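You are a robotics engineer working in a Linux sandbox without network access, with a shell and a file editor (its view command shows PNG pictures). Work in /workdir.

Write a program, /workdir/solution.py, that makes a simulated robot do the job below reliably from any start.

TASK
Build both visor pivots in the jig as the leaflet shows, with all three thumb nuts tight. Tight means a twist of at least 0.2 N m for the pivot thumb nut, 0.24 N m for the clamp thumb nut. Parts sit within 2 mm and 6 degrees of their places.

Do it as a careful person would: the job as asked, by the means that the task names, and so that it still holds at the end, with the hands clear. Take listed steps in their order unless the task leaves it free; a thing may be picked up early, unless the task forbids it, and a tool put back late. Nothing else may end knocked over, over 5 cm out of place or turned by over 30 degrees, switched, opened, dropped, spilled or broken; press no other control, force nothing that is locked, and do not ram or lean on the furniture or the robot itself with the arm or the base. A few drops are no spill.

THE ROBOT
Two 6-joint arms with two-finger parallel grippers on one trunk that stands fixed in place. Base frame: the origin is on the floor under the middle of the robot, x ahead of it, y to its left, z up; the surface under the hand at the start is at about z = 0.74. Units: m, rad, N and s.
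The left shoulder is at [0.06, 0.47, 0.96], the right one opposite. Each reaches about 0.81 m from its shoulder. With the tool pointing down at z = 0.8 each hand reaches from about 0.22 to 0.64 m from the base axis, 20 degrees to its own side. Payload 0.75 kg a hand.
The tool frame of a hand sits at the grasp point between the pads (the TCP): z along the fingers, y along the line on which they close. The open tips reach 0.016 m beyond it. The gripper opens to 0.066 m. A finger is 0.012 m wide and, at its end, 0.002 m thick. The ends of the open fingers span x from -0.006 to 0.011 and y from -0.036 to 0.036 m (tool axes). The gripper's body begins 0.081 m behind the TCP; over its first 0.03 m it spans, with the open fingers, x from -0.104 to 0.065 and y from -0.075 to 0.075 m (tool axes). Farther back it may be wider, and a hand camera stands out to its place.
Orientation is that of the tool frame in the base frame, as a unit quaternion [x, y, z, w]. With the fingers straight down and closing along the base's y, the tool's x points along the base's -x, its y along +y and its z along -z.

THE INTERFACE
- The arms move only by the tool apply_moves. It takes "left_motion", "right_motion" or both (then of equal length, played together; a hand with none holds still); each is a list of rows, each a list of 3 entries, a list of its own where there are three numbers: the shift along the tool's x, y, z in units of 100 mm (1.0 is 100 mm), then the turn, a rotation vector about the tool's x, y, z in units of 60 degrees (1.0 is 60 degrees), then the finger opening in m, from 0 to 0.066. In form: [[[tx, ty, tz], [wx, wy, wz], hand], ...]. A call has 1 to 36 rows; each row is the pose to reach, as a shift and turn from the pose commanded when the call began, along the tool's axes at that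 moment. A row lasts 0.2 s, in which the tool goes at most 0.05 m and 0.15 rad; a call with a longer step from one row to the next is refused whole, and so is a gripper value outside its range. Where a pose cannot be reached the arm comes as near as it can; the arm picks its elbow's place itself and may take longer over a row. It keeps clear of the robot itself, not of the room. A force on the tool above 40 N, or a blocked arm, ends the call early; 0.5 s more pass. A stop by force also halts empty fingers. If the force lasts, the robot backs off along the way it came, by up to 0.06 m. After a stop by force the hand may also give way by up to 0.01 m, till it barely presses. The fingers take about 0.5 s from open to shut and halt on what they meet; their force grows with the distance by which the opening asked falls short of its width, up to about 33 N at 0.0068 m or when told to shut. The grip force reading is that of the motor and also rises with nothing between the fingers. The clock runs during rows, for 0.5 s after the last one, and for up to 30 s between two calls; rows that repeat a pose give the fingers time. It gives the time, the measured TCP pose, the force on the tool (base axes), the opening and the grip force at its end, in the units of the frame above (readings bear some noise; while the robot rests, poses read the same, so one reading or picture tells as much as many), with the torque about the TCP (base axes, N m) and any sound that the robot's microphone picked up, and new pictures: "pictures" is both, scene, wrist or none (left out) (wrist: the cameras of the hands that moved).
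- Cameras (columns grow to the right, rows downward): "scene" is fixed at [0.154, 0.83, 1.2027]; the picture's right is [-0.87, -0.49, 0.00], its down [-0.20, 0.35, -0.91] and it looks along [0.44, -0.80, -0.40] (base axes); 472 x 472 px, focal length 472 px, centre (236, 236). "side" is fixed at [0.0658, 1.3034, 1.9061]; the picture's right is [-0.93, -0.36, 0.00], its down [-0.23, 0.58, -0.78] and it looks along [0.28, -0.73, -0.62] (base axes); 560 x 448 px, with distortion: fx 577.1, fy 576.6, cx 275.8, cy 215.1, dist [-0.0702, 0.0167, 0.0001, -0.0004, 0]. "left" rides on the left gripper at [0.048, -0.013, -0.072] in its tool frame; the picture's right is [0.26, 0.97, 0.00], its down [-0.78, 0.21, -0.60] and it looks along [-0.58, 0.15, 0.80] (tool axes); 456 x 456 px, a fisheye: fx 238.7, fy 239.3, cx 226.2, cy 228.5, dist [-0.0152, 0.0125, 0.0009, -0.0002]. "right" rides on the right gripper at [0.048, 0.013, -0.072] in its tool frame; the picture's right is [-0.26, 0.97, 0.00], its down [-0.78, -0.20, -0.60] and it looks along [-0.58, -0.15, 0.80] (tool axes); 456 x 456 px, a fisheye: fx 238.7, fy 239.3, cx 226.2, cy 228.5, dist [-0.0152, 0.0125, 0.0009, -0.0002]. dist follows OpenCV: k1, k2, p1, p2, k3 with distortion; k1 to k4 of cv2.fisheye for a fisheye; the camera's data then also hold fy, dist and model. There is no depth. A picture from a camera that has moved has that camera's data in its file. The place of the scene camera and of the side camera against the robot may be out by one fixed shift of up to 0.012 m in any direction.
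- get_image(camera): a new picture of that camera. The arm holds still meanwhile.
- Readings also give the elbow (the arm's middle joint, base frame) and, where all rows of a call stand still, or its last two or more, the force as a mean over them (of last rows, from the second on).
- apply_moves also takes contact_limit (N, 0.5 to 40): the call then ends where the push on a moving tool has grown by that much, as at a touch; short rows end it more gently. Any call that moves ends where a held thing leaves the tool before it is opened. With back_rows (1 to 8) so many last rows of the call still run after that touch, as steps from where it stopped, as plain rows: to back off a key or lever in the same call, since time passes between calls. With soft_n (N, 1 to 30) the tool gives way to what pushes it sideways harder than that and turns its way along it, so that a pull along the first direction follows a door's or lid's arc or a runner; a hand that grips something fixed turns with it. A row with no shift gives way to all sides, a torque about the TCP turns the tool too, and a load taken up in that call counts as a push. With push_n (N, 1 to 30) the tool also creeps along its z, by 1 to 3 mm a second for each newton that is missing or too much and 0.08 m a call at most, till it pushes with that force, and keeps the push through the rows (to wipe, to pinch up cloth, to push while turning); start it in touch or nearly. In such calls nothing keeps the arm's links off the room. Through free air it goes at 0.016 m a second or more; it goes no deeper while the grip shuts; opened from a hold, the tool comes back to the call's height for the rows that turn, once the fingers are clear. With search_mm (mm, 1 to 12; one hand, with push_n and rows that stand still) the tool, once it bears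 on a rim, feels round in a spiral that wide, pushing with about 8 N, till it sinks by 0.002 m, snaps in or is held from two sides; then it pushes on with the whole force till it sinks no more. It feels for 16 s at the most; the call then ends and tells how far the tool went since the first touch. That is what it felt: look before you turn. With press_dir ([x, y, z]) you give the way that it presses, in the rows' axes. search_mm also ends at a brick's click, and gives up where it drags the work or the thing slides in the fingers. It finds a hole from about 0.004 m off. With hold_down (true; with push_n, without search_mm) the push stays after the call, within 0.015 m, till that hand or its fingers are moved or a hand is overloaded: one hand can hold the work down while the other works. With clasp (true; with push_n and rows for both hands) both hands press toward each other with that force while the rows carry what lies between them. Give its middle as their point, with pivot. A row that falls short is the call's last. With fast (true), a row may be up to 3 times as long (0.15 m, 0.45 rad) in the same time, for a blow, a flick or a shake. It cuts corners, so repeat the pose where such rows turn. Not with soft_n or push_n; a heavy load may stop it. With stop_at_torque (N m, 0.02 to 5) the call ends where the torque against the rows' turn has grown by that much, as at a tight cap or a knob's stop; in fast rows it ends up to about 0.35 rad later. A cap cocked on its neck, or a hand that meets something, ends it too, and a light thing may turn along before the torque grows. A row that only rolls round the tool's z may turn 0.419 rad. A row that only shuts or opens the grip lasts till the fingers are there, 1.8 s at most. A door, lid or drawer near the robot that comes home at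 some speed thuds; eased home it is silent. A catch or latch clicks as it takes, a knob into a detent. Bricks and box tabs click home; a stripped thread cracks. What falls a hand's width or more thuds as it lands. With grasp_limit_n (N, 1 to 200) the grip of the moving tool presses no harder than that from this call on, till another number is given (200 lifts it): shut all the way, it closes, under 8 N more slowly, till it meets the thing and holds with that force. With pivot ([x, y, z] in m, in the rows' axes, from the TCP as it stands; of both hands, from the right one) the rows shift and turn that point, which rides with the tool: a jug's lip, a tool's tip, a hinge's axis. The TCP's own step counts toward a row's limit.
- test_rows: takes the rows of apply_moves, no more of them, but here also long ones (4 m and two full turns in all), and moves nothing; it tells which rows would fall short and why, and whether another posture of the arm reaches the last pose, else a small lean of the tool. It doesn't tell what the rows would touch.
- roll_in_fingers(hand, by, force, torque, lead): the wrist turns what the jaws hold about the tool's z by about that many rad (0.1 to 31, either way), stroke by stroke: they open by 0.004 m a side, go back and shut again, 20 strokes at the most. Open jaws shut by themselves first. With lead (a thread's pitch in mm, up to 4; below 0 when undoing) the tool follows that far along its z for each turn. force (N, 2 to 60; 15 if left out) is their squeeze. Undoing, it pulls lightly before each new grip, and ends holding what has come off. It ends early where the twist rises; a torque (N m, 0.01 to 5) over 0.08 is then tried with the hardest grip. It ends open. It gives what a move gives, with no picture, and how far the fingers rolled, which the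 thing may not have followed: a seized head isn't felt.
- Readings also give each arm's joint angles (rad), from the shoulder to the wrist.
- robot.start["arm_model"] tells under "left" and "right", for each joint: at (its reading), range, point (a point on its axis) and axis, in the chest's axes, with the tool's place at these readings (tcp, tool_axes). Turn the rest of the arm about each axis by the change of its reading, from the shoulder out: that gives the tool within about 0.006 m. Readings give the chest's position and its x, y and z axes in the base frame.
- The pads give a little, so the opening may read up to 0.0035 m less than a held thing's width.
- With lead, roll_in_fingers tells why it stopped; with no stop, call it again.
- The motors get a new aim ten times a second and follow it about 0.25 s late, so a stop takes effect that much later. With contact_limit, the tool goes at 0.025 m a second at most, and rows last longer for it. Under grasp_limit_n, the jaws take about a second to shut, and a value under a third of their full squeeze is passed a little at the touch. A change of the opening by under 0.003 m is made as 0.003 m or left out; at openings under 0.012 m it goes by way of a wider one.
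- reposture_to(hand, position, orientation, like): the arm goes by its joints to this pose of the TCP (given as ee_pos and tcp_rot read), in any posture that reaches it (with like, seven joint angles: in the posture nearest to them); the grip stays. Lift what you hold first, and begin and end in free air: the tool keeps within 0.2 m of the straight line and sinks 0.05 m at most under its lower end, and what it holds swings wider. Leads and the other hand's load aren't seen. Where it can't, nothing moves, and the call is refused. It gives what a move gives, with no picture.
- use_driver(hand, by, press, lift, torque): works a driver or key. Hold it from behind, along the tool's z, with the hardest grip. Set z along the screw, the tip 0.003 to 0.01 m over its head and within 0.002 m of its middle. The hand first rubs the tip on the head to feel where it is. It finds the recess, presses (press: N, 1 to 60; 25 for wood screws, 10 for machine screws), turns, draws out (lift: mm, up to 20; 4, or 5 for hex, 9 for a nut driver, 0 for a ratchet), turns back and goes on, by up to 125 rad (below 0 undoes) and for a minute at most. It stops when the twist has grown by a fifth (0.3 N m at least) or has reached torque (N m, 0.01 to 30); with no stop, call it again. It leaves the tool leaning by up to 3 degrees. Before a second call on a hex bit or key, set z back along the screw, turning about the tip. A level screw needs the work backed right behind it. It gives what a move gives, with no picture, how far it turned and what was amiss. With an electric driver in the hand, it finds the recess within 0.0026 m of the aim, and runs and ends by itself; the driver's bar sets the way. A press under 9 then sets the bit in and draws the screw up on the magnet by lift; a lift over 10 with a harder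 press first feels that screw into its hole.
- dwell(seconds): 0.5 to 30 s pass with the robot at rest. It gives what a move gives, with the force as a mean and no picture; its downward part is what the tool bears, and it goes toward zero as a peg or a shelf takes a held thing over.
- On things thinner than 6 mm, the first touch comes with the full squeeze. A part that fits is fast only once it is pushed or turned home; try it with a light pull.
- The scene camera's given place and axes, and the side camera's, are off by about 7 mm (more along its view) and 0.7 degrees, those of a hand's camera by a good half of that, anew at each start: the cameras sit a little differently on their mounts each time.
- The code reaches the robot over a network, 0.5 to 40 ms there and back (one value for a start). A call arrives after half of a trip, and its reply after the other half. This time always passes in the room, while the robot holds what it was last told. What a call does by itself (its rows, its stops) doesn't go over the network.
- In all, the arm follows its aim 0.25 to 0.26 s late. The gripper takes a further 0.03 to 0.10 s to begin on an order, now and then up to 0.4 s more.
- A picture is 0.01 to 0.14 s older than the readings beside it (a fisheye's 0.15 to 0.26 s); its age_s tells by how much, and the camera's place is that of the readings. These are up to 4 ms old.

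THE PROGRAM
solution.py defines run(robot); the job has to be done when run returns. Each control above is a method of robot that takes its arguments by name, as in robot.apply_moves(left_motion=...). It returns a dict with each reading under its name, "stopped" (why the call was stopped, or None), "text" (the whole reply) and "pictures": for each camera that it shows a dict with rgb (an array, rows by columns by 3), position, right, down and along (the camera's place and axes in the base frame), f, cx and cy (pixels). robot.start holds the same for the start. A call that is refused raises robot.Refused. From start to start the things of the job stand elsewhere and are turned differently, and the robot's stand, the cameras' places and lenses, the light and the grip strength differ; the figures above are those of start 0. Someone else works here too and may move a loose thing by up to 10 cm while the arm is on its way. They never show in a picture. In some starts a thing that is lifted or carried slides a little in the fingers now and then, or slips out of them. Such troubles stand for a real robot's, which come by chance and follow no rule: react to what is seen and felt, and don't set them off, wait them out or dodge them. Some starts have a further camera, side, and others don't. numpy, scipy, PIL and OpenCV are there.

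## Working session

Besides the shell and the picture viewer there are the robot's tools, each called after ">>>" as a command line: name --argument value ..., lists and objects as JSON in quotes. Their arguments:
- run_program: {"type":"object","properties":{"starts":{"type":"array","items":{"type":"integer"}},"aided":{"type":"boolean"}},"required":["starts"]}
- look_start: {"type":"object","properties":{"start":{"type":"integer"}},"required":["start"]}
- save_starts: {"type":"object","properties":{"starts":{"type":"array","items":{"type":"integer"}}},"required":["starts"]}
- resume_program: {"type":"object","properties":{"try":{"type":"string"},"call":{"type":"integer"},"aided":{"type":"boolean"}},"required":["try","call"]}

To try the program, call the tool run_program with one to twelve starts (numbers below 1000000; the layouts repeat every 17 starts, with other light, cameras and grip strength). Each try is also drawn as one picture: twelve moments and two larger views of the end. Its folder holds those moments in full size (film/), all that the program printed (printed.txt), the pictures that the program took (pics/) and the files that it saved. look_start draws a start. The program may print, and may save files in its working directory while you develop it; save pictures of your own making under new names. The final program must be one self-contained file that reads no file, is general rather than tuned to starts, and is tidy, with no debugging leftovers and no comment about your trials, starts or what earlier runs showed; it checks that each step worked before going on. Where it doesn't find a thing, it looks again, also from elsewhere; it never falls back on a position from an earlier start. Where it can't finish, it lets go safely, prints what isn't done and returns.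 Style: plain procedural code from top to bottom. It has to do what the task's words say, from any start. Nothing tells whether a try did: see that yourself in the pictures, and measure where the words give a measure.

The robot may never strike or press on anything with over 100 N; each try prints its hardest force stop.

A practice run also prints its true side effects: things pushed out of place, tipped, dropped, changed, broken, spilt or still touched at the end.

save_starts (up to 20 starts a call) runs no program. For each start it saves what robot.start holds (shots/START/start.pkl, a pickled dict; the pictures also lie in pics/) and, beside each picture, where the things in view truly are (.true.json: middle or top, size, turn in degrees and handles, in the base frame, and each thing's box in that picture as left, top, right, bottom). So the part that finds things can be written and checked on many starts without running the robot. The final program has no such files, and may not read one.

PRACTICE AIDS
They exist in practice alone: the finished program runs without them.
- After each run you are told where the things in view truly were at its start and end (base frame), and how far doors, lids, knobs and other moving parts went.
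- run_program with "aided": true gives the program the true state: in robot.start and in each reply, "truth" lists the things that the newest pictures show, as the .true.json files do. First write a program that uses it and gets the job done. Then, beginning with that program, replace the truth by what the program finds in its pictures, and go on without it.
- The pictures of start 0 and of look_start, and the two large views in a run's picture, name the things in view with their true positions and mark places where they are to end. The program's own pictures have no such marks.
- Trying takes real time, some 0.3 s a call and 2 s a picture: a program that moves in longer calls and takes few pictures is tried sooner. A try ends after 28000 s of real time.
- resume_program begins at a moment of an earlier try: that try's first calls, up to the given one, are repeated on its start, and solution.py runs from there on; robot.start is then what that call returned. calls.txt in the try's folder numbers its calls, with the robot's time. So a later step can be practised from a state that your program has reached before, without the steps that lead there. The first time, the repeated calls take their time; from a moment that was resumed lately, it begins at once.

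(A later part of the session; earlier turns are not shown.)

View /workdir/w/a.png

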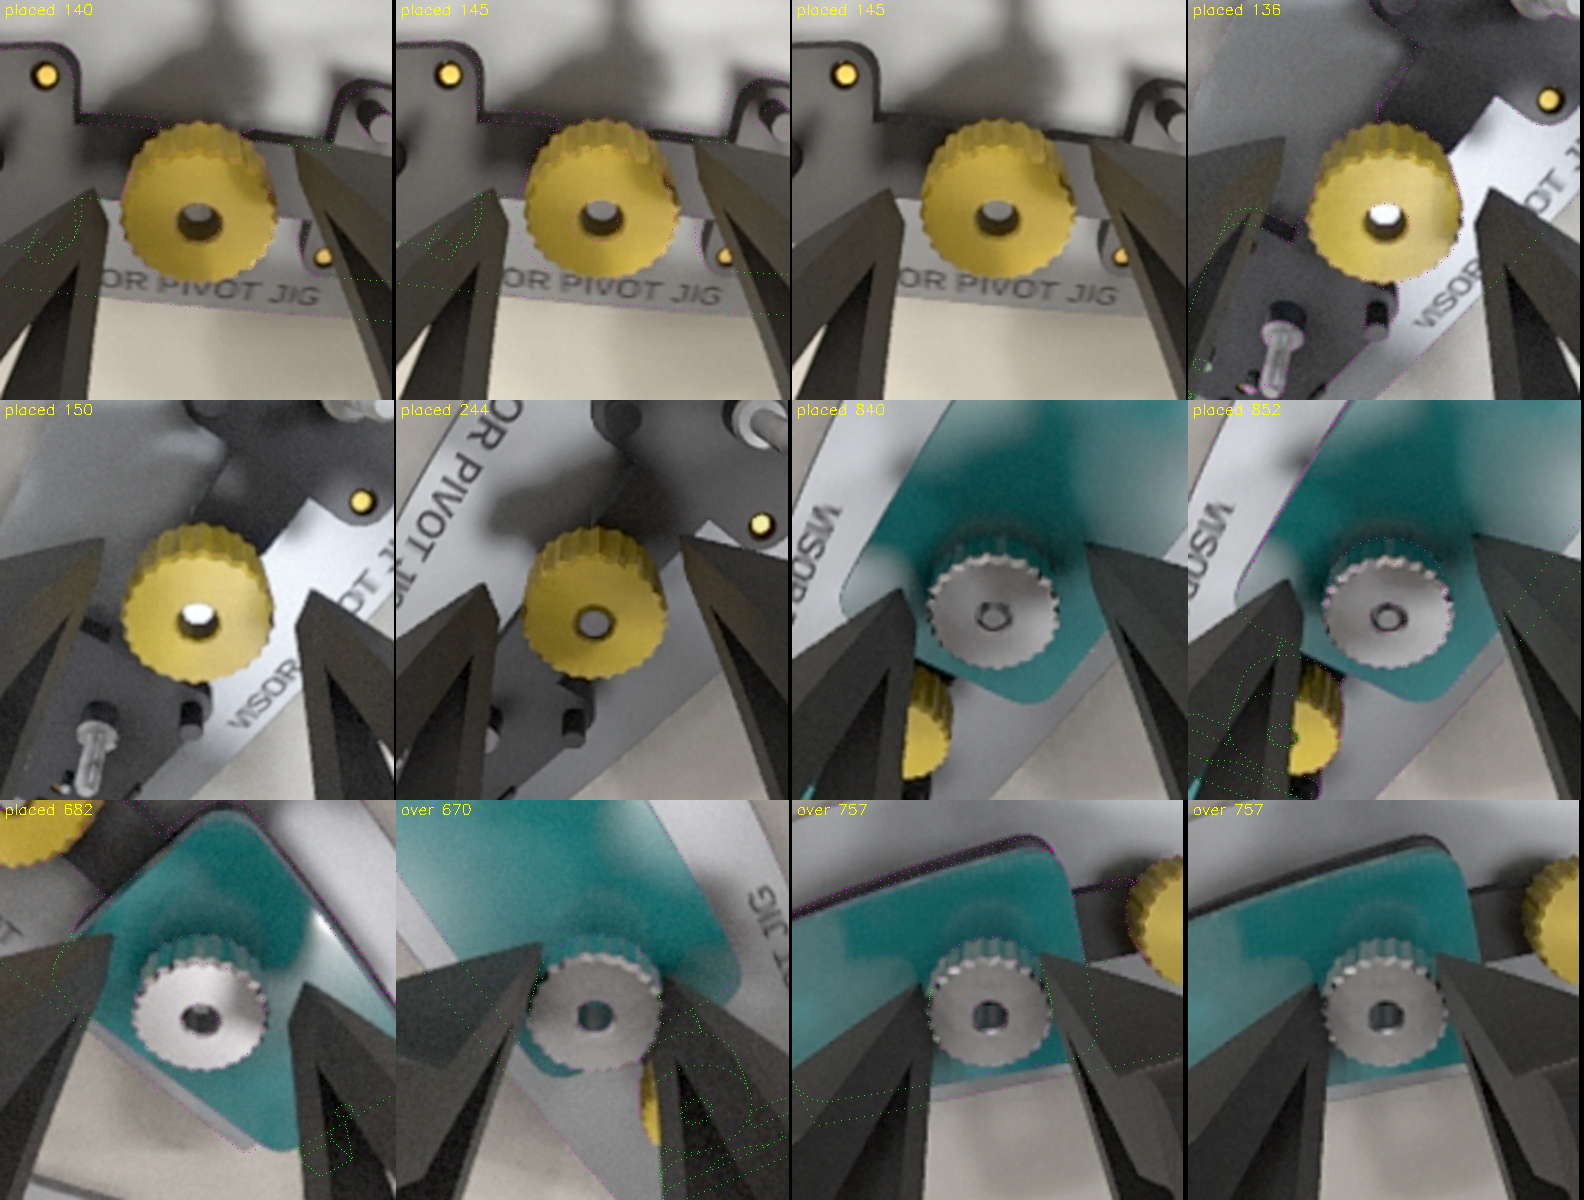

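```bash
cd /workdir && wc -l src/*.py && cat src/a_head.py src/b_arm.py
```

```text
   73 src/a_head.py
  305 src/b_arm.py
  346 src/c_cam.py
  221 src/d_find.py
   48 src/dev.py
  111 src/e_part.py
  265 src/f_grip.py
  443 src/g_work.py
 1812 total
"""Builds two visor pivots in their jig. Lengths are in mm, angles in rad, poses are 4 x 4 matrices."""
from itertools import product

import cv2
import numpy as np
from scipy.spatial import ConvexHull
from scipy.spatial.transform import Rotation

HANDS = ('left', 'right')
TABLE = 740.0
state = {}
arms = {}


# ---------------------------------------------------------------- poses

def shift(x=0.0, y=0.0, z=0.0):
    T = np.eye(4)
    T[:3, 3] = x, y, z
    return T


def turn(x=0.0, y=0.0, z=0.0):
    T = np.eye(4)
    T[:3, :3] = cv2.Rodrigues(np.array([x, y, z], float))[0]
    return T


def step(d):
    """The pose made of the shift d[:3] and the rotation vector d[3:]."""
    return shift(*d[:3]) @ turn(*d[3:])


def unstep(T):
    return np.r_[T[:3, 3], Rotation.from_matrix(T[:3, :3]).as_rotvec()]


def inv(T):
    U = np.eye(4)
    U[:3, :3] = T[:3, :3].T
    U[:3, 3] = -T[:3, :3].T @ T[:3, 3]
    return U


def apply(T, points):
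    return np.asarray(points, float) @ T[:3, :3].T + T[:3, 3]


def norm(v):
    return np.linalg.norm(v, axis=-1)


def unit(v):
    return v / np.maximum(norm(v), 1e-9)[..., None]


def wrap(angle):
    return (angle + np.pi) % (2 * np.pi) - np.pi


def yaw_of(T):
    return np.arctan2(T[1, 0] - T[0, 1], T[0, 0] + T[1, 1])


def tilt_of(T):
    return np.arccos(np.clip(T[2, 2], -1, 1))


def flat(x, y, z, yaw=0.0):
    return shift(x, y, z) @ turn(z=yaw)


DOWN = turn(y=np.pi)


# ---------------------------------------------------------------- arms

JOINTS = [0, 1, 3, 4, 5, 6]
WRIST = 199.7          # from the wrist's centre to the TCP
REACH = 594.0          # from the shoulder to the wrist's centre
TIP = 15.8             # from the TCP to the fingertips
WRIST_STIFFNESS = 12.5   # N m for each rad that the last joint trails its command
OPEN = 66.0
CLEAR = 865.0          # height of the TCP on the way from place to place
LOWEST = np.array([-1.9, -1.2, 0.5, -1.3, 0.2, -2.98])
HIGHEST = np.array([1.9, 1.2, 2.9, 1.3, 2.15, 2.98])


def set_up_arm(hand, start):
    model = start['arm_model'][hand]
    chest = np.array(start['chest position'])
    home = shift(*1000 * (model['tcp'] + chest))
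    home[:3, :3] = Rotation.from_matrix(np.array(model['tool_axes']).T).as_matrix()
    points = 1000 * (np.array(model['point']) + chest)[JOINTS]
    arms[hand] = dict(
        home=home, at=np.array(model['at'])[JOINTS], points=points, shoulder=points[1],
        axes=unit(np.array(model['axis'])[JOINTS]),
        sense=np.sign(model['axis'][0][2]),    # of the first and last joints: the arms are mirror images
        mount=inv(read_pose(hand, start)) @ picture_pose(start['pictures'][hand]),
        errors=np.zeros(12),       # of the six joints' readings, and of the camera's mount
        lag=np.array([[-2.5, 6, -0.5, -2, -4, -3], [2.8, 43, 11, 2, 4, 3]]) / 1000,
        landing=np.array([2, 6, 6, -1, 1, 2]) / 1000, landings=1,
        command=None, opening=OPEN, holds=None)


def forward(hand, q, jacobian=False):
    arm = arms[hand]
    T, axes, points = np.eye(4), [], []
    for axis, point, angle in zip(arm['axes'], arm['points'], q - arm['at']):
        axes.append(T[:3, :3] @ axis)
        points.append(apply(T, point))
        joint = turn(*axis * angle)
        joint[:3, 3] = point - joint[:3, :3] @ point
        T = T @ joint
    T = T @ arm['home']
    if jacobian:
        return T, np.r_[np.cross(axes, T[:3, 3] - points).T, np.transpose(axes)]
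    return T


def pose_gap(goal, T):
    return np.r_[goal[:3, 3] - T[:3, 3], cv2.Rodrigues(goal[:3, :3] @ T[:3, :3].T)[0].ravel()]


def inverse(hand, goal, q):
    scale = np.array([1, 1, 1, 300, 300, 300])
    for _ in range(25):
        T, J = forward(hand, q, True)
        J = J * scale[:, None]
        d = np.linalg.solve(J.T @ J + 5 * np.eye(6), J.T @ (pose_gap(goal, T) * scale))
        q = q + d / max(1, abs(d).max() / 0.4)
        if abs(d).max() < 1e-5:
            break
    return q


def stretch(hand, T):
    return norm(apply(T, [0, 0, -WRIST]) - arms[hand]['shoulder'])


def posture(hand, goal):
    """The true joint angles for a pose of the tool, or None if it is out of reach."""
    if stretch(hand, goal) > REACH:
        return None
    out = apply(goal, [0, 0, -WRIST]) - arms[hand]['shoulder']
    swing = np.arctan2(out[1], out[0])
    swing, roll = arms[hand]['sense'] * np.array([swing, wrap(swing - yaw_of(goal @ DOWN))])
    q = inverse(hand, goal, np.array([swing, 0.5, 1.4, 0, 1.25, roll]))
    q[5] = wrap(q[5])
    read = q - arms[hand]['errors'][:6]
    if (read < LOWEST).any() or (read > HIGHEST).any() or norm(pose_gap(goal, forward(hand, q))) > 0.2:
        return None
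    return q


def read_pose(hand, reply):
    T = shift(*1000 * np.array(reply[hand + '_ee_pos']))
    T[:3, :3] = Rotation.from_quat(reply[hand + '_tcp_rot']).as_matrix()
    return T


def read_joints(hand):
    """The joint angles that agree best with both the angles and the pose as they read."""
    q = np.array(state['reply'][hand + '_joint angles'])[JOINTS]
    T, J = forward(hand, q, True)
    scale = np.array([1, 1, 1, 200, 200, 200]) / 200
    J = J * scale[:, None]
    gap = pose_gap(read_pose(hand, state['reply']), T) * scale
    return q + np.linalg.solve(J.T @ J + np.eye(6), J.T @ gap)


def tool(hand):
    """Where the tool truly is."""
    return forward(hand, read_joints(hand) + arms[hand]['errors'][:6])


def gap_of(hand):
    return 1000 * state['reply'][hand + '_opening']


def call(control, **arguments):
    state['reply'] = getattr(state['robot'], control)(**arguments)
    return state['reply']


def send(hand, rows, **options):
    """Plays rows, each a step from the pose now commanded, with the opening that the hand has been given."""
    arm = arms[hand]
    motion = [[[float(v) for v in d[:3] / 100], [float(v) for v in d[3:] * 3 / np.pi], float(arm['opening']) / 1000]
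              for d in rows]
    reply = call('apply_moves', **{hand + '_motion': motion}, **options)
    if reply['stopped'] or 'short by' in reply['text']:
        arm['command'] = None
    if arm['holds'] and ('left the tool' in reply['text'] or gap_of(hand) < arm['holds']['gap'] - 5):
        raise Trouble('the %s slipped out of the fingers' % release(hand, known=False)['kind'])
    return reply


def release(hand, known=True):
    """Books what the hand held as a loose part again."""
    hold, arms[hand]['holds'] = arms[hand]['holds'], None
    state['loose'].append(dict(kind=hold['kind'], pose=tool(hand) @ hold['pose'], flat=known))
    return state['loose'][-1]


def regain_command(hand):
    """After a call that ends where it finds it, tells the arm anew to be where it is."""
    q = read_joints(hand)
    q[1] -= 0.012
    q = np.clip(q, LOWEST - 0.05, HIGHEST + 0.05)
    T = forward(hand, q)
    call('reposture_to', hand=hand, position=(T[:3, 3] / 1000).tolist(),
         orientation=Rotation.from_matrix(T[:3, :3]).as_quat().tolist(), like=np.insert(q, 2, 0).tolist())
    arms[hand]['command'] = q


def play(hand, commands, **options):
    """Plays a row for each of these joint commands. Tells whether all were played."""
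    arm = arms[hand]
    while commands:
        batch, commands = commands[:20], commands[20:]
        origin = inv(forward(hand, arm['command']))
        arm['command'] = batch[-1]
        send(hand, [unstep(origin @ forward(hand, q)) for q in batch], **({} if commands else options))
        if arm['command'] is None:
            return False
    return True


def lags(hand, q):
    """How far friction and weight hold the joints off their commands as they rise (first row) and as they fall."""
    reach = norm((apply(forward(hand, q), [0, 0, -WRIST]) - arms[hand]['shoulder'])[:2])
    return arms[hand]['lag'] + np.outer([30e-6, 68e-6], np.eye(6)[1]) * (reach - 500)


def bear(hand, goals, load, **options):
    """Leads the tool through nearby poses while it presses straight down as if it were to sink by load more.
    With no load (None) the joints are left in the middle of their friction."""
    arm, commands = arms[hand], []
    if arm['command'] is None:
        regain_command(hand)
    q = read_joints(hand) + arm['errors'][:6]
    lag = lags(hand, q).mean(0)
    if load is not None:
        give = forward(hand, q, True)[1][2] * [0, 1, 1, 0, 0, 0]
        lag = np.r_[lag[0], lags(hand, q)[0, 1], lag[2:]] + load * give / (give @ give)
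    for goal in goals:
        q = inverse(hand, goal, q)
        commands.append(q - arm['errors'][:6] - lag)
    return play(hand, commands, **options)


def peck(hand, goal, depth, vigour, **options):
    """Lifts the tool, shakes the joints loose and lets it down by the shoulder alone, through a nearby goal and
    by depth further. This way it lands within half a millimetre."""
    arm, shoulder = arms[hand], np.eye(6)[1]
    if arm['command'] is None:
        regain_command(hand)
    q = inverse(hand, goal, read_joints(hand) + arm['errors'][:6])
    q = q - arm['errors'][:6] - arm['landing'] - shoulder * depth / forward(hand, q, True)[1][2, 1]
    up, swing = -0.06 * shoulder, vigour * np.array([12, 0, -20, 20, 20, 20]) / 1000
    rows = [q + up + swing * k for k in (1, 1, 0.5, 0.2, 0, 0)] + [q + up / 3, q, q]
    if play(hand, [(arm['command'] + rows[0]) / 2] + rows, **options) and vigour == 1:
        arm['landings'] += 1
        arm['landing'] += (read_joints(hand) - q - arm['landing']) * (1 - shoulder) / min(arm['landings'], 4)


def roll(hand, angle, wait=0, **options):
    """Turns the last joint so that the tool rolls to this angle from the middle of its range."""
    arm = arms[hand]
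    if arm['command'] is None:
        regain_command(hand)
    by = angle - arm['sense'] * arm['command'][5]
    arm['command'] = np.r_[arm['command'][:5], arm['sense'] * angle]
    shares = np.linspace(0, 1, int(abs(by) / 0.41) + 2)[1:]
    return send(hand, [np.eye(6)[5] * by * k for k in np.r_[[0] * wait, shares, [1] * wait]], **options)


def follow(hand, path, rest=0, **options):
    """Leads the joints through the readings in path, each commanded ahead by what its friction holds back."""
    arm = arms[hand]
    if arm['command'] is None:
        regain_command(hand)
    last, command, run, commands = read_joints(hand), arm['command'], np.zeros(6), []
    lag = lags(hand, last)
    stuck = np.array([np.minimum(lag[0], last - command), np.maximum(lag[1], last - command)])
    before = last, command, arm['lag'].copy()  #D
    for q in path:
        moves = abs(q - last) > 0.0012
        run = np.where(moves, q - last + run * (run * (q - last) > 0), run)
        lag = lags(hand, q)
        aim = np.where(moves, q - np.where(run > 0, *np.where(abs(run) < 0.03, stuck, lag)), command)
        d = unstep(inv(forward(hand, command)) @ forward(hand, aim))
        count = int(max(norm(d[:3]) / 46, norm(d[3:]) / 0.142)) + 1
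        commands += [command + (aim - command) * k / count for k in range(1, count + 1)]
        last, command = np.where(moves, q, last), aim
    if not play(hand, commands + [command] * rest, **options):
        return False
    seen = read_joints(hand) - command
    MOVES.append((hand, before, np.array(path[-3:]), len(path), run, command, read_joints(hand)))  #D
    for side, sign in enumerate((1, -1)):
        change = np.clip(seen - lag[side], -0.012, 0.012) * [0.2, 0.35, 0.15, 0.15, 0.1, 0.2]
        arm['lag'][side] += change * (run * sign > 0.02)
    return True


def move(hand, *goals, pace=42.0, rest=0, **options):
    """Takes the tool along straight lines through true poses."""
    offsets = arms[hand]['errors'][:6]
    q0, path = read_joints(hand) + offsets, []
    for goal in goals:
        q1 = posture(hand, goal)
        if q1 is None:
            raise Trouble('the %s hand cannot reach %s' % (hand, goal[:3, 3].round()))
        start = forward(hand, q0)
        count = int(max(norm(goal[:3, 3] - start[:3, 3]) / pace, norm(unstep(inv(start) @ goal)[3:]) / 0.13)) + 1
        for k in np.arange(1, count + 1) / count:
            q = q0 + (q1 - q0) * k
            T = forward(hand, q)
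            T[:3, 3] = start[:3, 3] + (goal[:3, 3] - start[:3, 3]) * k
            path.append((inverse(hand, T, q) if stretch(hand, T) < REACH + 3 else q) - offsets)
        q0 = q1
    return follow(hand, path, rest, **options)


def within_reach(hand, T, limit=REACH - 8):
    """T, leant outward about its TCP as far as the arm's length asks."""
    out = unit((T[:3, 3] - arms[hand]['shoulder']) * [1, 1, 0])
    for lean in np.arange(0, 1.0, 0.02):
        leant = shift(*T[:3, 3]) @ turn(out[1] * lean, -out[0] * lean) @ shift(*-T[:3, 3]) @ T
        if stretch(hand, leant) < limit:
            break
    return leant


def raised(hand, T, height):
    """The pose straight above T at this height, drawn in toward the shoulder if the arm is too short for it."""
    T = shift(z=max(0.0, height - T[2, 3])) @ T
    inward = unit((arms[hand]['shoulder'] - T[:3, 3]) * [1, 1, 0])
    while stretch(hand, T) > REACH - 1:
        T = shift(*inward) @ T
    return T


def travel(hand, goal, **options):
    """Goes to a pose over the top of everything on the table."""
    for _ in range(2):
        here = tool(hand)
        way = [raised(hand, T, CLEAR) for T in (here, goal) if T[2, 3] < CLEAR - 12]
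        if norm(here[:2, 3] - goal[:2, 3]) < 25 and min(here[2, 3], goal[2, 3]) > CLEAR - 45:
            way = []
        if move(hand, *[T for T in way if posture(hand, T) is not None], goal, **options):
            return
    raise Trouble('the %s arm is stopped on its way' % hand)


def draw_back(hand, distance=34.0, **options):
    """Draws the hand straight back along its fingers."""
    here = tool(hand)
    q = read_joints(hand) + arms[hand]['errors'][:6]
    path = [inverse(hand, here @ shift(z=-d), q) - arms[hand]['errors'][:6] for d in np.r_[2, 6, 11, 20, distance]]
    follow(hand, path, **options)


def set_fingers(hand, opening, rest=1, **options):
    arms[hand]['opening'] = opening
    send(hand, [np.zeros(6)] * (1 + rest), **options)


def park(hand):
    side = np.sign(arms[hand]['shoulder'][1])
    goal = flat(330, 420 * side, 900) @ DOWN
    if norm(tool(hand)[:3, 3] - goal[:3, 3]) > 30:
        travel(hand, goal)


class Trouble(Exception):
    """A step cannot be done."""
```

```bash
cd /workdir && cat src/g_work.py
```

```text
# ---------------------------------------------------------------- the jig and what goes on it

# For each part: its place on the back plate (plate and clamp nut: on the jig), the direction from which the pads
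# close on it there (None: any), and the pins that it meets on its way down, each as the part's height over its
# place when it meets the pin, the place of the hole along the part, and how freely the arm may shake then.
PLACES = dict(plate=((54, 0, DECK), 0, [(6.0, 0, 1)]),
              clamp=((0, 0, 26.5), None, [(16.5, 0, 1)]),
              pawl=((47, 16, 7.5), 0, [(7.6, 0, 1)]),
              buffer=((32, 2, 7.5), np.pi / 2, [(7.6, 0, 1)]),
              catch=((30, -16, 7.5), 0, [(7.6, 10, 1)]),
              wheel=((0, 0, 7.5), 0, [(28.8, 0, 1), (9.1, 0, 0.6)]),
              cover=((0, 0, 17.3), 0, [(19.0, 0, 1), (6.0, 56, 0.4)]),
              nut=((0, 0, 24.8), None, [(11.5, 0, 1)]))
TWISTS = dict(clamp=0.40, nut=0.34)      # N m, with a margin over what is asked
STEPS = [(kind, side) for kind in PLACES for side in (0, 1) if (kind, side) != ('clamp', 1)]


def place_of(kind, side):
    """A part's pose on the jig."""
    under = np.eye(4) if kind in ('plate', 'clamp') else shift(*PLACES['plate'][0])
    return turn(z=side * np.pi) @ under @ shift(*PLACES[kind][0])


def fitting_point(kind, side):
    return apply(place_of(kind, side), [GRIPS[kind][0], 0, 0])


def fitters(kind, side):
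    """The hands that reach a part's place from straight above."""
    point = apply(state['things']['jig'], fitting_point(kind, side))
    return [hand for hand in HANDS if norm((point - arms[hand]['shoulder'])[:2]) < REACH - 17]


def see_work(view, radius=14):
    """Fits the jig, with what is built on it, to a view; the back plate under the hand counts most.
    Tells whether it was there."""
    hold, jig = arms[view['hand']]['holds'], state['things']['jig']
    others = [(hold['kind'], view_tool(view) @ hold['pose'])] if hold else []
    under = (inv(jig) @ view_tool(view))[0, 3]
    SHAPES['work'] = joined([('jig', np.eye(4), 0.3 if len(state['built']) > 1 else 1)] + [
        (kind, T, 1 if kind == 'plate' and T[0, 3] * under > -1000 else 0.3) for kind, T in state['built']])
    jig, spread = flat(*jig[:2, 3], TABLE, yaw_of(jig)), [5, 5, 1, 0.005, 0.005, 0.05]
    starts = [jig @ turn(z=a) for a in np.arange(-(radius // 10), radius // 10 + 1) * 0.02]
    start = slide('work', starts, view, radius, others, blur=1 + radius / 20)[0][1]
    result = max((fit('work', start @ shift(*d), [view], spread, others, start, reaches=(3, 2))
                  for d in ((0, 0), (2.5, 0), (-2.5, 0), (0, 2), (0, -2))), key=lambda r: r['score'])
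    result = fit('work', result['pose'], [view], spread, others, start, reaches=(2, 1.5, 1.5))
    note('   work', unstep(inv(state['things']['jig']) @ result['pose']) * [1, 1, 1, 1e3, 1e3, 1e3],  #D
         round(result['score'], 2), round(result['seen'], 2))  #D
    if result['score'] > 0.35:
        state['things']['jig'] = result['pose']
    return result['score'] > 0.35


def overview(hand, x, y, lean):
    arms[hand]['opening'] = OPEN
    return look_from(hand, within_reach(hand, shift(x, y, 915) @ turn(y=-lean) @ DOWN))


def find_jig(views):
    """Finds the jig again in views from high up, wherever it has been pushed, and then from close by."""
    before = state['things']['jig']
    yaws = yaw_of(before) + np.radians(np.arange(-87, 88, 3))
    for jig in (best_place('jig', fixture_map(views), yaws, -0.7, before[:2, 3], 160), before):
        state['things']['jig'], middle = jig, apply(jig, [0, 0, DECK])
        hand = views[-1]['hand']
        view = look_from(hand, viewpoint(hand, middle, 110, 0, 0))
        keep('drawn', view)  #D
        note('jig at', show(jig))  #D
        if see_work(view, 30):
            return
    raise Trouble('the jig is not to be found')


def cost_of_shifts(shifts):
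    """How awkward the work would be with the jig shifted so; endless where some place on it is out of reach."""
    jig = state['things']['jig']
    points = apply(jig, [fitting_point(*job) for job in STEPS])[:, :2]
    own = [int(side != (jig[1, 0] < 0) or kind == 'clamp') for kind, side in STEPS]
    far = np.array([norm(points + shifts[:, None] - arms[hand]['shoulder'][:2]) for hand in HANDS])
    limit = REACH - np.where(shifts.any(1), 29, 19)
    passed_over = (far[own, :, range(len(own))] > limit + 4).sum(0)
    overhang = (state['front'] + 5 - apply(jig, SHAPES['jig']['corners'])[:, 0].min() - shifts[:, 0]).clip(0)
    return np.where((far.min(0).max(1) < limit) & (overhang < 60), 25 * passed_over + 4 * overhang, np.inf)


def next_pull():
    """The hand and the shift of the next pull that brings all places on the jig within reach; None if they are.
    An arm is strong enough for this only near the line to its shoulder."""
    jig, plan = state['things']['jig'], floor_plan('jig')
    under = np.zeros((121, 121), np.float32)
    outline = np.round(apply(turn(z=yaw_of(jig)), np.c_[box(-133, 133, -53, 53), np.zeros(4)])[:, 1::-1] / CELL)
    cv2.fillConvexPoly(under, outline.astype(np.int32) + 60, 1)
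    shifts = np.stack(np.meshgrid(np.arange(-280, 61, 5.0), np.arange(-240, 241, 5.0), indexing='ij'), -1)
    at, here = jig[:2, 3] + shifts, (56, 48)
    boards, parts = (cv2.filter2D(np.float32(plan == h), -1, under)[tuple(cells_of(at).T)].T for h in (8, TAKEN))
    toll = np.where(boards < boards[here] + 0.5, 150 * (parts > 0.5) + 5 * (boards > 0.5), np.inf)
    legs = []
    for hand, way, slant in product(HANDS, (1, -1), (0, 0.24, -0.24)):
        line = arms[hand]['shoulder'][:2] - at
        along, cost = way * unit(line) @ turn(z=slant)[:2, :2], 60.0
        for length in np.arange(5, 185, 5):
            end = tuple(np.round((shifts + along * length) / 5 + here).astype(int).clip(0, (68, 96)).transpose(2, 0, 1))
            far = np.maximum(norm(line), norm(line - along * length))
            cost = cost + toll[end] + 3 - way + 4 * abs(slant) + np.where(far < REACH + 105, far > REACH + 40, np.inf)
            if length > 15 and length % 10 == 0:
                legs.append((hand, np.r_[along[here] * length, 0], end, cost))
    value = cost_of_shifts(shifts.reshape(-1, 2)).reshape(toll.shape)
    stay = value[here]
    for _ in range(7):
        value = np.min([value] + [cost + value[end] for _, _, end, cost in legs], 0)
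    if value[here] == np.inf:
        raise Trouble('there is no room to draw the jig within reach')
    return min(legs, key=lambda leg: (leg[3] + value[leg[2]])[here])[:2] if value[here] < stay else None


def pull_jig(hand, d):
    """Takes the jig by its middle stud, with one pad behind it, and slides it by d."""
    use(hand)
    stud = apply(state['things']['jig'], [0, 0, 32])
    out = unit((stud - arms[hand]['shoulder']) * [1, 1, 0])
    line = d * np.sign(d @ out)
    for lean in np.arange(0, 1.0, 0.04):
        G = turn(z=np.arctan2(line[1], line[0])) @ turn(y=-lean) @ turn(z=np.pi / 2) @ DOWN @ shift(-4, 0, 5 - TIP)
        if all(reachable(hand, shift(*stud + d * k) @ G, REACH - 12) for k in (0, 1)):
            break
    arms[hand]['opening'] = 28
    view = look_from(hand, shift(*stud) @ G @ shift(z=-45))
    keep('stud', view)  #D
    if not see_work(view, 25):
        raise Trouble('the jig is not where it was')
    stud = apply(state['things']['jig'], [0, 0, 30 + 5 * lean])
    note('pull', hand, stud, d, lean)  #D
    settle_at(hand, shift(*stud) @ G, 2.5)
    set_fingers(hand, 0, grasp_limit_n=200)
    if gap_of(hand) > 3:
        start = tool(hand)
        give = 4 * unit(d) + 25 * (unit(d) - out * (unit(d) @ out)) + [0, 0, 3]
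        move(hand, shift(*give) @ start, shift(*d + give) @ start, pace=8, rest=1)
        regain_command(hand)
        note('   pulled', (tool(hand) - start)[:3, 3], gap_of(hand))  #D
        state['things']['jig'] = shift(*(tool(hand) - start)[:2, 3]) @ state['things']['jig']
    let_go(hand, 28)
    x, y = state['things']['jig'][:2, 3]
    find_jig([overview(hand, x - 30 - 40 * k, y + 50 * k, 0) for k in (-1, 1)])


def plan_fitting(part, side):
    """A grip with which a hand can both take a part and fit it: (hand, grip, opening, pose on the jig), or None."""
    kind, things, found = part['kind'], standing(part), []
    closing = PLACES[kind][1]
    for hand in fitters(kind, side) if part['flat'] else ():
        for spin in spins(kind):
            G = grip_on(kind, spin)
            opening, gap = free_opening(part['pose'] @ G, GRIPS[kind][2], things)
            if gap < 2 or not reachable(hand, part['pose'] @ G):
                continue
            ways = spins(kind)[::3] if closing is None else [closing, closing + np.pi]
            for way in ways if SHAPES[kind].get('round') else [spin]:
                end = state['things']['jig'] @ place_of(kind, side) @ grip_on(kind, way)
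                if reachable(hand, end, REACH - 6):
                    cost = sum(abs(posture(hand, T)[5]) for T in (part['pose'] @ G, end)) - gap * 4
                    found.append((cost, hand, G, opening, way))
    return min(found, key=lambda c: c[0])[1:] if found else None


def aim(hand, kind, side, way, offset):
    """The tool's pose that holds the part at this offset from its place."""
    held = arms[hand]['holds']['pose']
    goal = state['things']['jig'] @ place_of(kind, side) @ offset
    if SHAPES[kind].get('round'):
        goal = goal @ turn(z=way - yaw_of(inv(held) @ DOWN))
    return goal @ inv(held)


def error_of(hand, kind, side):
    """The held part's pose to its place."""
    return inv(state['things']['jig'] @ place_of(kind, side)) @ tool(hand) @ arms[hand]['holds']['pose']


def see_both(hand):
    """Finds the held part and the work in the newest picture."""
    view, kind = take_view(hand), arms[hand]['holds']['kind']
    found = in_hand(hand, view, 2), see_work(view)
    keep('over', view, kind=kind, held=arms[hand]['holds']['pose'], jig=state['things']['jig'],  #D
         built=list(state['built']))  #D
    if not all(found):
        raise Trouble('the %s is not where it should be' % ('jig' if found[0] else kind))


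def find_pin(hand, kind, side, way, level, hole, vigour):
    """Sets the held part down on a pin, each time where the hole is then most likely to meet it, till it sinks."""
    line = np.arange(-3, 3.01, 0.2)
    spots = np.stack(np.meshgrid(line * (hole < 30), line), -1)
    chance = np.exp(-(norm(spots) / 1.0) ** 2) + 0.05 * np.exp(-(norm(spots) / 2.5) ** 2)
    for _ in range(14):
        x, y = spots.reshape(-1, 2)[cv2.GaussianBlur(chance, (0, 0), 2.5).argmax()]
        offset = shift(x, y, level) if hole < 30 else flat(0, 0, level, y / hole)
        peck(hand, aim(hand, kind, side, way, offset), 5, vigour, pictures='wrist')
        see_both(hand)
        miss = apply(error_of(hand, kind, side) @ shift(hole), [0, 0, 0]) - [hole, 0, level]
        note('   peck', level, np.array([x, y]), miss, unstep(error_of(hand, kind, side))[3:] * 1e3,  #D
             'F', np.array(state['reply'][hand + '_ft_force']), arms[hand]['landing'] * 1e3)  #D
        if miss[2] < -2.2:
            return
        chance *= 1 - 0.85 * np.exp(-(norm(spots - miss[:2] * [hole < 30, 1]) / 0.8) ** 4)
    raise Trouble('the %s does not go onto its pin' % kind)


def fit_part(hand, kind, side, way):
    """Carries the held part to its place and pushes it home, or as far as its thread."""
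    pins = PLACES[kind][2]
    travel(hand, aim(hand, kind, side, way, shift(z=pins[0][0] + 13)), rest=1, pictures='wrist')
    see_both(hand)
    note('   hover', unstep(error_of(hand, kind, side)) * [1, 1, 1, 1e3, 1e3, 1e3])  #D
    for pin in pins:
        find_pin(hand, kind, side, way, *pin)
    left = error_of(hand, kind, side)[2, 3] - 5 * (kind in TWISTS)
    bear(hand, [shift(z=-d) @ tool(hand) for d in np.r_[np.arange(0, left, 2.5), left, left]], 3)
    note('   home', unstep(error_of(hand, kind, side)) * [1, 1, 1, 1e3, 1e3, 1e3],  #D
         'F', np.array(state['reply'][hand + '_ft_force']))  #D
    bear(hand, [tool(hand)], None)


def on_its_pin(kind, side, view, height=0.0):
    """Fits a part that should sit this high over its place. Gives its pose to the place, or None."""
    jig = state['things']['jig']
    place, others = jig @ place_of(kind, side), [(other, jig @ T) for other, T in state['built']]
    spread = [0.4, 0.4, 3, 0.02, 0.02, 0.001 if SHAPES[kind].get('round') else 0.1]
    starts = [place @ flat(0, 0, height + z, yaw) for z in (0, 2.5, -2 if height else 6)
              for yaw in ((0, 0.1, -0.1, 0.2) if kind == 'pawl' else (0,))]
    others = [other for other in others if norm(other[1][:3, 3] - place[:3, 3]) > 1]
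    result = max((fit(kind, T, [view], spread, others) for T in starts), key=lambda r: r['score'])
    keep('placed', view, kind=kind, pose=result['pose'], jig=jig, built=list(state['built']))  #D
    note('   placed', kind, unstep(inv(place) @ result['pose']) * [1, 1, 1, 1e3, 1e3, 1e3], round(result['score'], 2))  #D
    return inv(place) @ result['pose'] if result['score'] > 0.4 else None


def tighten(hand, twist):
    """Turns a nut on with the hardest grip till the wrist's give shows this twist. Tells whether it came to that."""
    arm = arms[hand]
    if arm['command'] is None:
        regain_command(hand)
    set_fingers(hand, 0, grasp_limit_n=200)
    for k in range(16):
        angle = arm['sense'] * arm['command'][5] + 0.06
        if angle > HIGHEST[5] or roll(hand, angle)['stopped']:
            break
        felt = WRIST_STIFFNESS * (angle - arm['sense'] * read_joints(hand)[5] - 0.005)
        note('     twist', round(angle, 2), round(felt, 2), state['reply'][hand + '_torque'][2], round(gap_of(hand), 1))  #D
        if felt >= twist:
            return True
        if k > 2 and felt < 0.09:
            break
    return False


def screw_down(hand, kind, side, height):
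    """Runs a nut down its stud with a light grip, stroke by stroke, and tightens it."""
    arm, (_, tips, width), trim, heights = arms[hand], GRIPS[kind], 0.0, []

    def over_stud(z):
        point = apply(state['things']['jig'] @ place_of(kind, side), [0, 0, z + tips + TIP])
        return flat(*point, yaw_of(tool(hand) @ DOWN)) @ DOWN

    for _ in range(24):
        arm['opening'] = width + 12
        roll(hand, -2.7, wait=1, pictures='wrist')
        view = take_view(hand)
        seen = on_its_pin(kind, side, view, height) if see_work(view) else None
        if seen is None:
            raise Trouble('the %s is not on its stud' % kind)
        height = max(0, seen[2, 3])
        heights.append(height)
        off = pose_gap(over_stud(height), tool(hand))[:3]
        note('    stroke', round(height, 1), off, round(trim, 1))  #D
        report(kind, side)  #D
        trim = np.clip(trim + 0.5 * off[2], -8, 8)
        if abs(off).max() > 2.2:
            peck(hand, over_stud(height), 0, 0.7)
        set_fingers(hand, 0, rest=0, grasp_limit_n=12)
        stalled = len(heights) < 2 or 2.5 < height > heights[-2] - 0.3
        bear(hand, [over_stud(height + trim - 1 - 5 * stalled)], None)
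        reply = roll(hand, 2.7 if height > 2.5 else 2.1, stop_at_torque=0.1)
        if (reply['stopped'] or height < 2.5) and tighten(hand, TWISTS[kind]):
            return
        bear(hand, [over_stud(height + trim - 0.8)], None)
    raise Trouble('the %s does not come tight' % kind)


def look_down(hand):
    """Opens the hand wide over the work and finds the work."""
    arms[hand]['opening'] = OPEN
    view = look_from(hand, raised(hand, shift(*tool(hand)[:2, 0] * -10) @ tool(hand), tool(hand)[2, 3] + 5))
    if not see_work(view):
        raise Trouble('the jig is not where it was')
    return view


def finish(hand, kind, side):
    """Lets go of a fitted part, or first screws it down, and looks whether it sits in its place."""
    height, arms[hand]['holds'] = error_of(hand, kind, side)[2, 3], None
    if kind in TWISTS:
        screw_down(hand, kind, side, height)
        bear(hand, [tool(hand)], None)
    here = tool(hand)  #D
    let_go(hand, GRIPS[kind][2] + 9)
    note('   risen', (tool(hand) - here)[:3, 3])  #D
    view = look_down(hand)
    seen = on_its_pin(kind, side, view)
    report(kind, side)  #D
    if seen is None or seen[2, 3] > 2.5:
        raise Trouble('the %s does not sit in its place' % kind)
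    state['built'].append((kind, place_of(kind, side)))
    state['mistaken'] = []
    if kind in ('pawl', 'buffer', 'catch', 'wheel'):
        straighten_pawl(hand, side, view)


def straighten_pawl(hand, side, view):
    """A pawl is free to swing on its pin. Where a view shows it askew, squares it between the pads."""
    for _ in range(2):
        seen = on_its_pin('pawl', side, view)
        report('pawl', side)  #D
        grips = [state['things']['jig'] @ place_of('pawl', side) @ grip_on('pawl', spin) for spin in spins('pawl')]
        grips = [T for T in grips if reachable(hand, T, REACH - 6)]
        if seen is None or abs(yaw_of(seen)) < 0.05 or not grips:
            return
        grip = min(grips, key=lambda T: abs(posture(hand, T)[5] - read_joints(hand)[5]))
        arms[hand]['opening'] = 24
        see_work(look_from(hand, grip @ shift(z=-25)))
        settle_at(hand, state['things']['jig'] @ place_of('pawl', side) @ grip_on(
            'pawl', np.pi * (abs(yaw_of(inv(state['things']['jig'] @ place_of('pawl', side)) @ grip @ DOWN)) > 1.5)))
        set_fingers(hand, 0, grasp_limit_n=200)
        let_go(hand, 22)
        view = look_down(hand)


# ---------------------------------------------------------------- the job

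def survey():
    """Views of the whole table, half of them by each hand."""
    views = []
    for hand, edge, inward in (('left', 560, -1), ('right', -460, 1)):
        use(hand)
        for x, lean, ys in ((300, 0, (0, 200, 400)), (425, 0, (480, 300, 100)), (545, 0.35, (0, 200, 400))):
            views += [overview(hand, x, edge + inward * y, lean) for y in ys]
    for view in views:  #D
        keep('survey', view)  #D
    return views


def jig_views(hand, jig):
    """Views of the jig with the hand turned and leant in many ways."""
    use(hand)
    centre, views = apply(jig, [0, 0, DECK]), []
    out = centre - arms[hand]['shoulder']
    for spin, lean, tip, distance in ((0, 0, 0, 130), (-1.2, 0.5, 0.3, 100), (-2.4, 0.3, -0.3, 140),
                                      (0, 0.7, 0, 80), (1.2, 0.5, -0.35, 100), (2.4, 0.3, 0.3, 140)):
        for more in np.arange(0, 1, 0.05):
            T = shift(*centre) @ turn(z=np.arctan2(out[1], out[0])) @ turn(y=-lean - more) @ turn(x=tip) \
                @ turn(z=spin) @ DOWN @ shift(-10, 0, -distance)
            if reachable(hand, T, REACH - 4):
                views.append(look_from(hand, T))
                break
    for view in views:  #D
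        keep('jig', view)  #D
    return views


def take_stock():
    """Finds the jig and all loose parts; the first time also the boards, and the errors of the arms."""
    views = survey()
    if 'things' in state:
        find_jig(views)
    else:
        for hand in HANDS:
            find_mount(hand, [view for view in views if view['hand'] == hand])
        things = find_fixtures(views)
        calibrate(views + jig_views('right', things['jig']) + jig_views('left', things['jig']), things)
        state['things'] = things
    state['loose'] = find_parts(views)


def fetch(kind, side):
    """Gets a part into a hand that can fit it, first moving it to a better spot if need be."""
    place, other = (apply(state['things']['jig'], fitting_point(kind, k)) for k in (side, 1 - side))
    parts = [part for part in state['loose'] if part['kind'] == kind]
    if not parts:
        raise Trouble('no %s is to be seen' % kind)
    part = min(parts, key=lambda p: (other - place)[1] * middle_of(p)[1] - 1e6 * is_over('jig', middle_of(p)))
    for _ in range(6):
        examine(part)
        plan = plan_fitting(part, side)
        if plan is None:
            lay_aside(part, fitters(kind, side))
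        elif take(plan[0], part, *plan[1:3]):
            return plan[0], plan[3]
        if not any(other is part for other in state['loose']):
            part = state['loose'][-1]
    raise Trouble('the %s cannot be taken' % kind)


def do_step(kind, side):
    for _ in range(8 * (not state['built'] or not all(fitters(*job) for job in STEPS))):
        pull = next_pull()
        if pull is None:
            break
        pull_jig(*pull)
    hand, way = fetch(kind, side)
    fit_part(hand, kind, side, way)
    finish(hand, kind, side)


def run(robot):
    state.update(robot=robot, reply=robot.start, built=[], loose=[], mistaken=[])
    for hand in HANDS:
        set_up_arm(hand, robot.start)
    mishaps, unsure = [], True
    while len(state['built']) < len(STEPS) and mishaps.count(len(state['built'])) < 3 and len(mishaps) < 5:
        try:
            if unsure:
                for hand in HANDS:
                    free_hand(hand)
                take_stock()
            unsure = False
            snap(STEPS[len(state['built'])])  #D
            do_step(*STEPS[len(state['built'])])
        except (Trouble, robot.Refused) as trouble:
            print('Mishap:', trouble)
            note('MISHAP', trouble)  #D
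            mishaps.append(len(state['built']))
            unsure = True
    for hand in HANDS:
        for action in (free_hand, park):
            try:
                action(hand)
            except (Trouble, robot.Refused) as trouble:
                print('Mishap:', trouble)
    left_over = ['%s %d' % (kind, side + 1) for kind, side in STEPS[len(state['built']):]]
    print('Not done: ' + ', '.join(left_over) if left_over else 'Both pivots are built and all three nuts are tight.')
```

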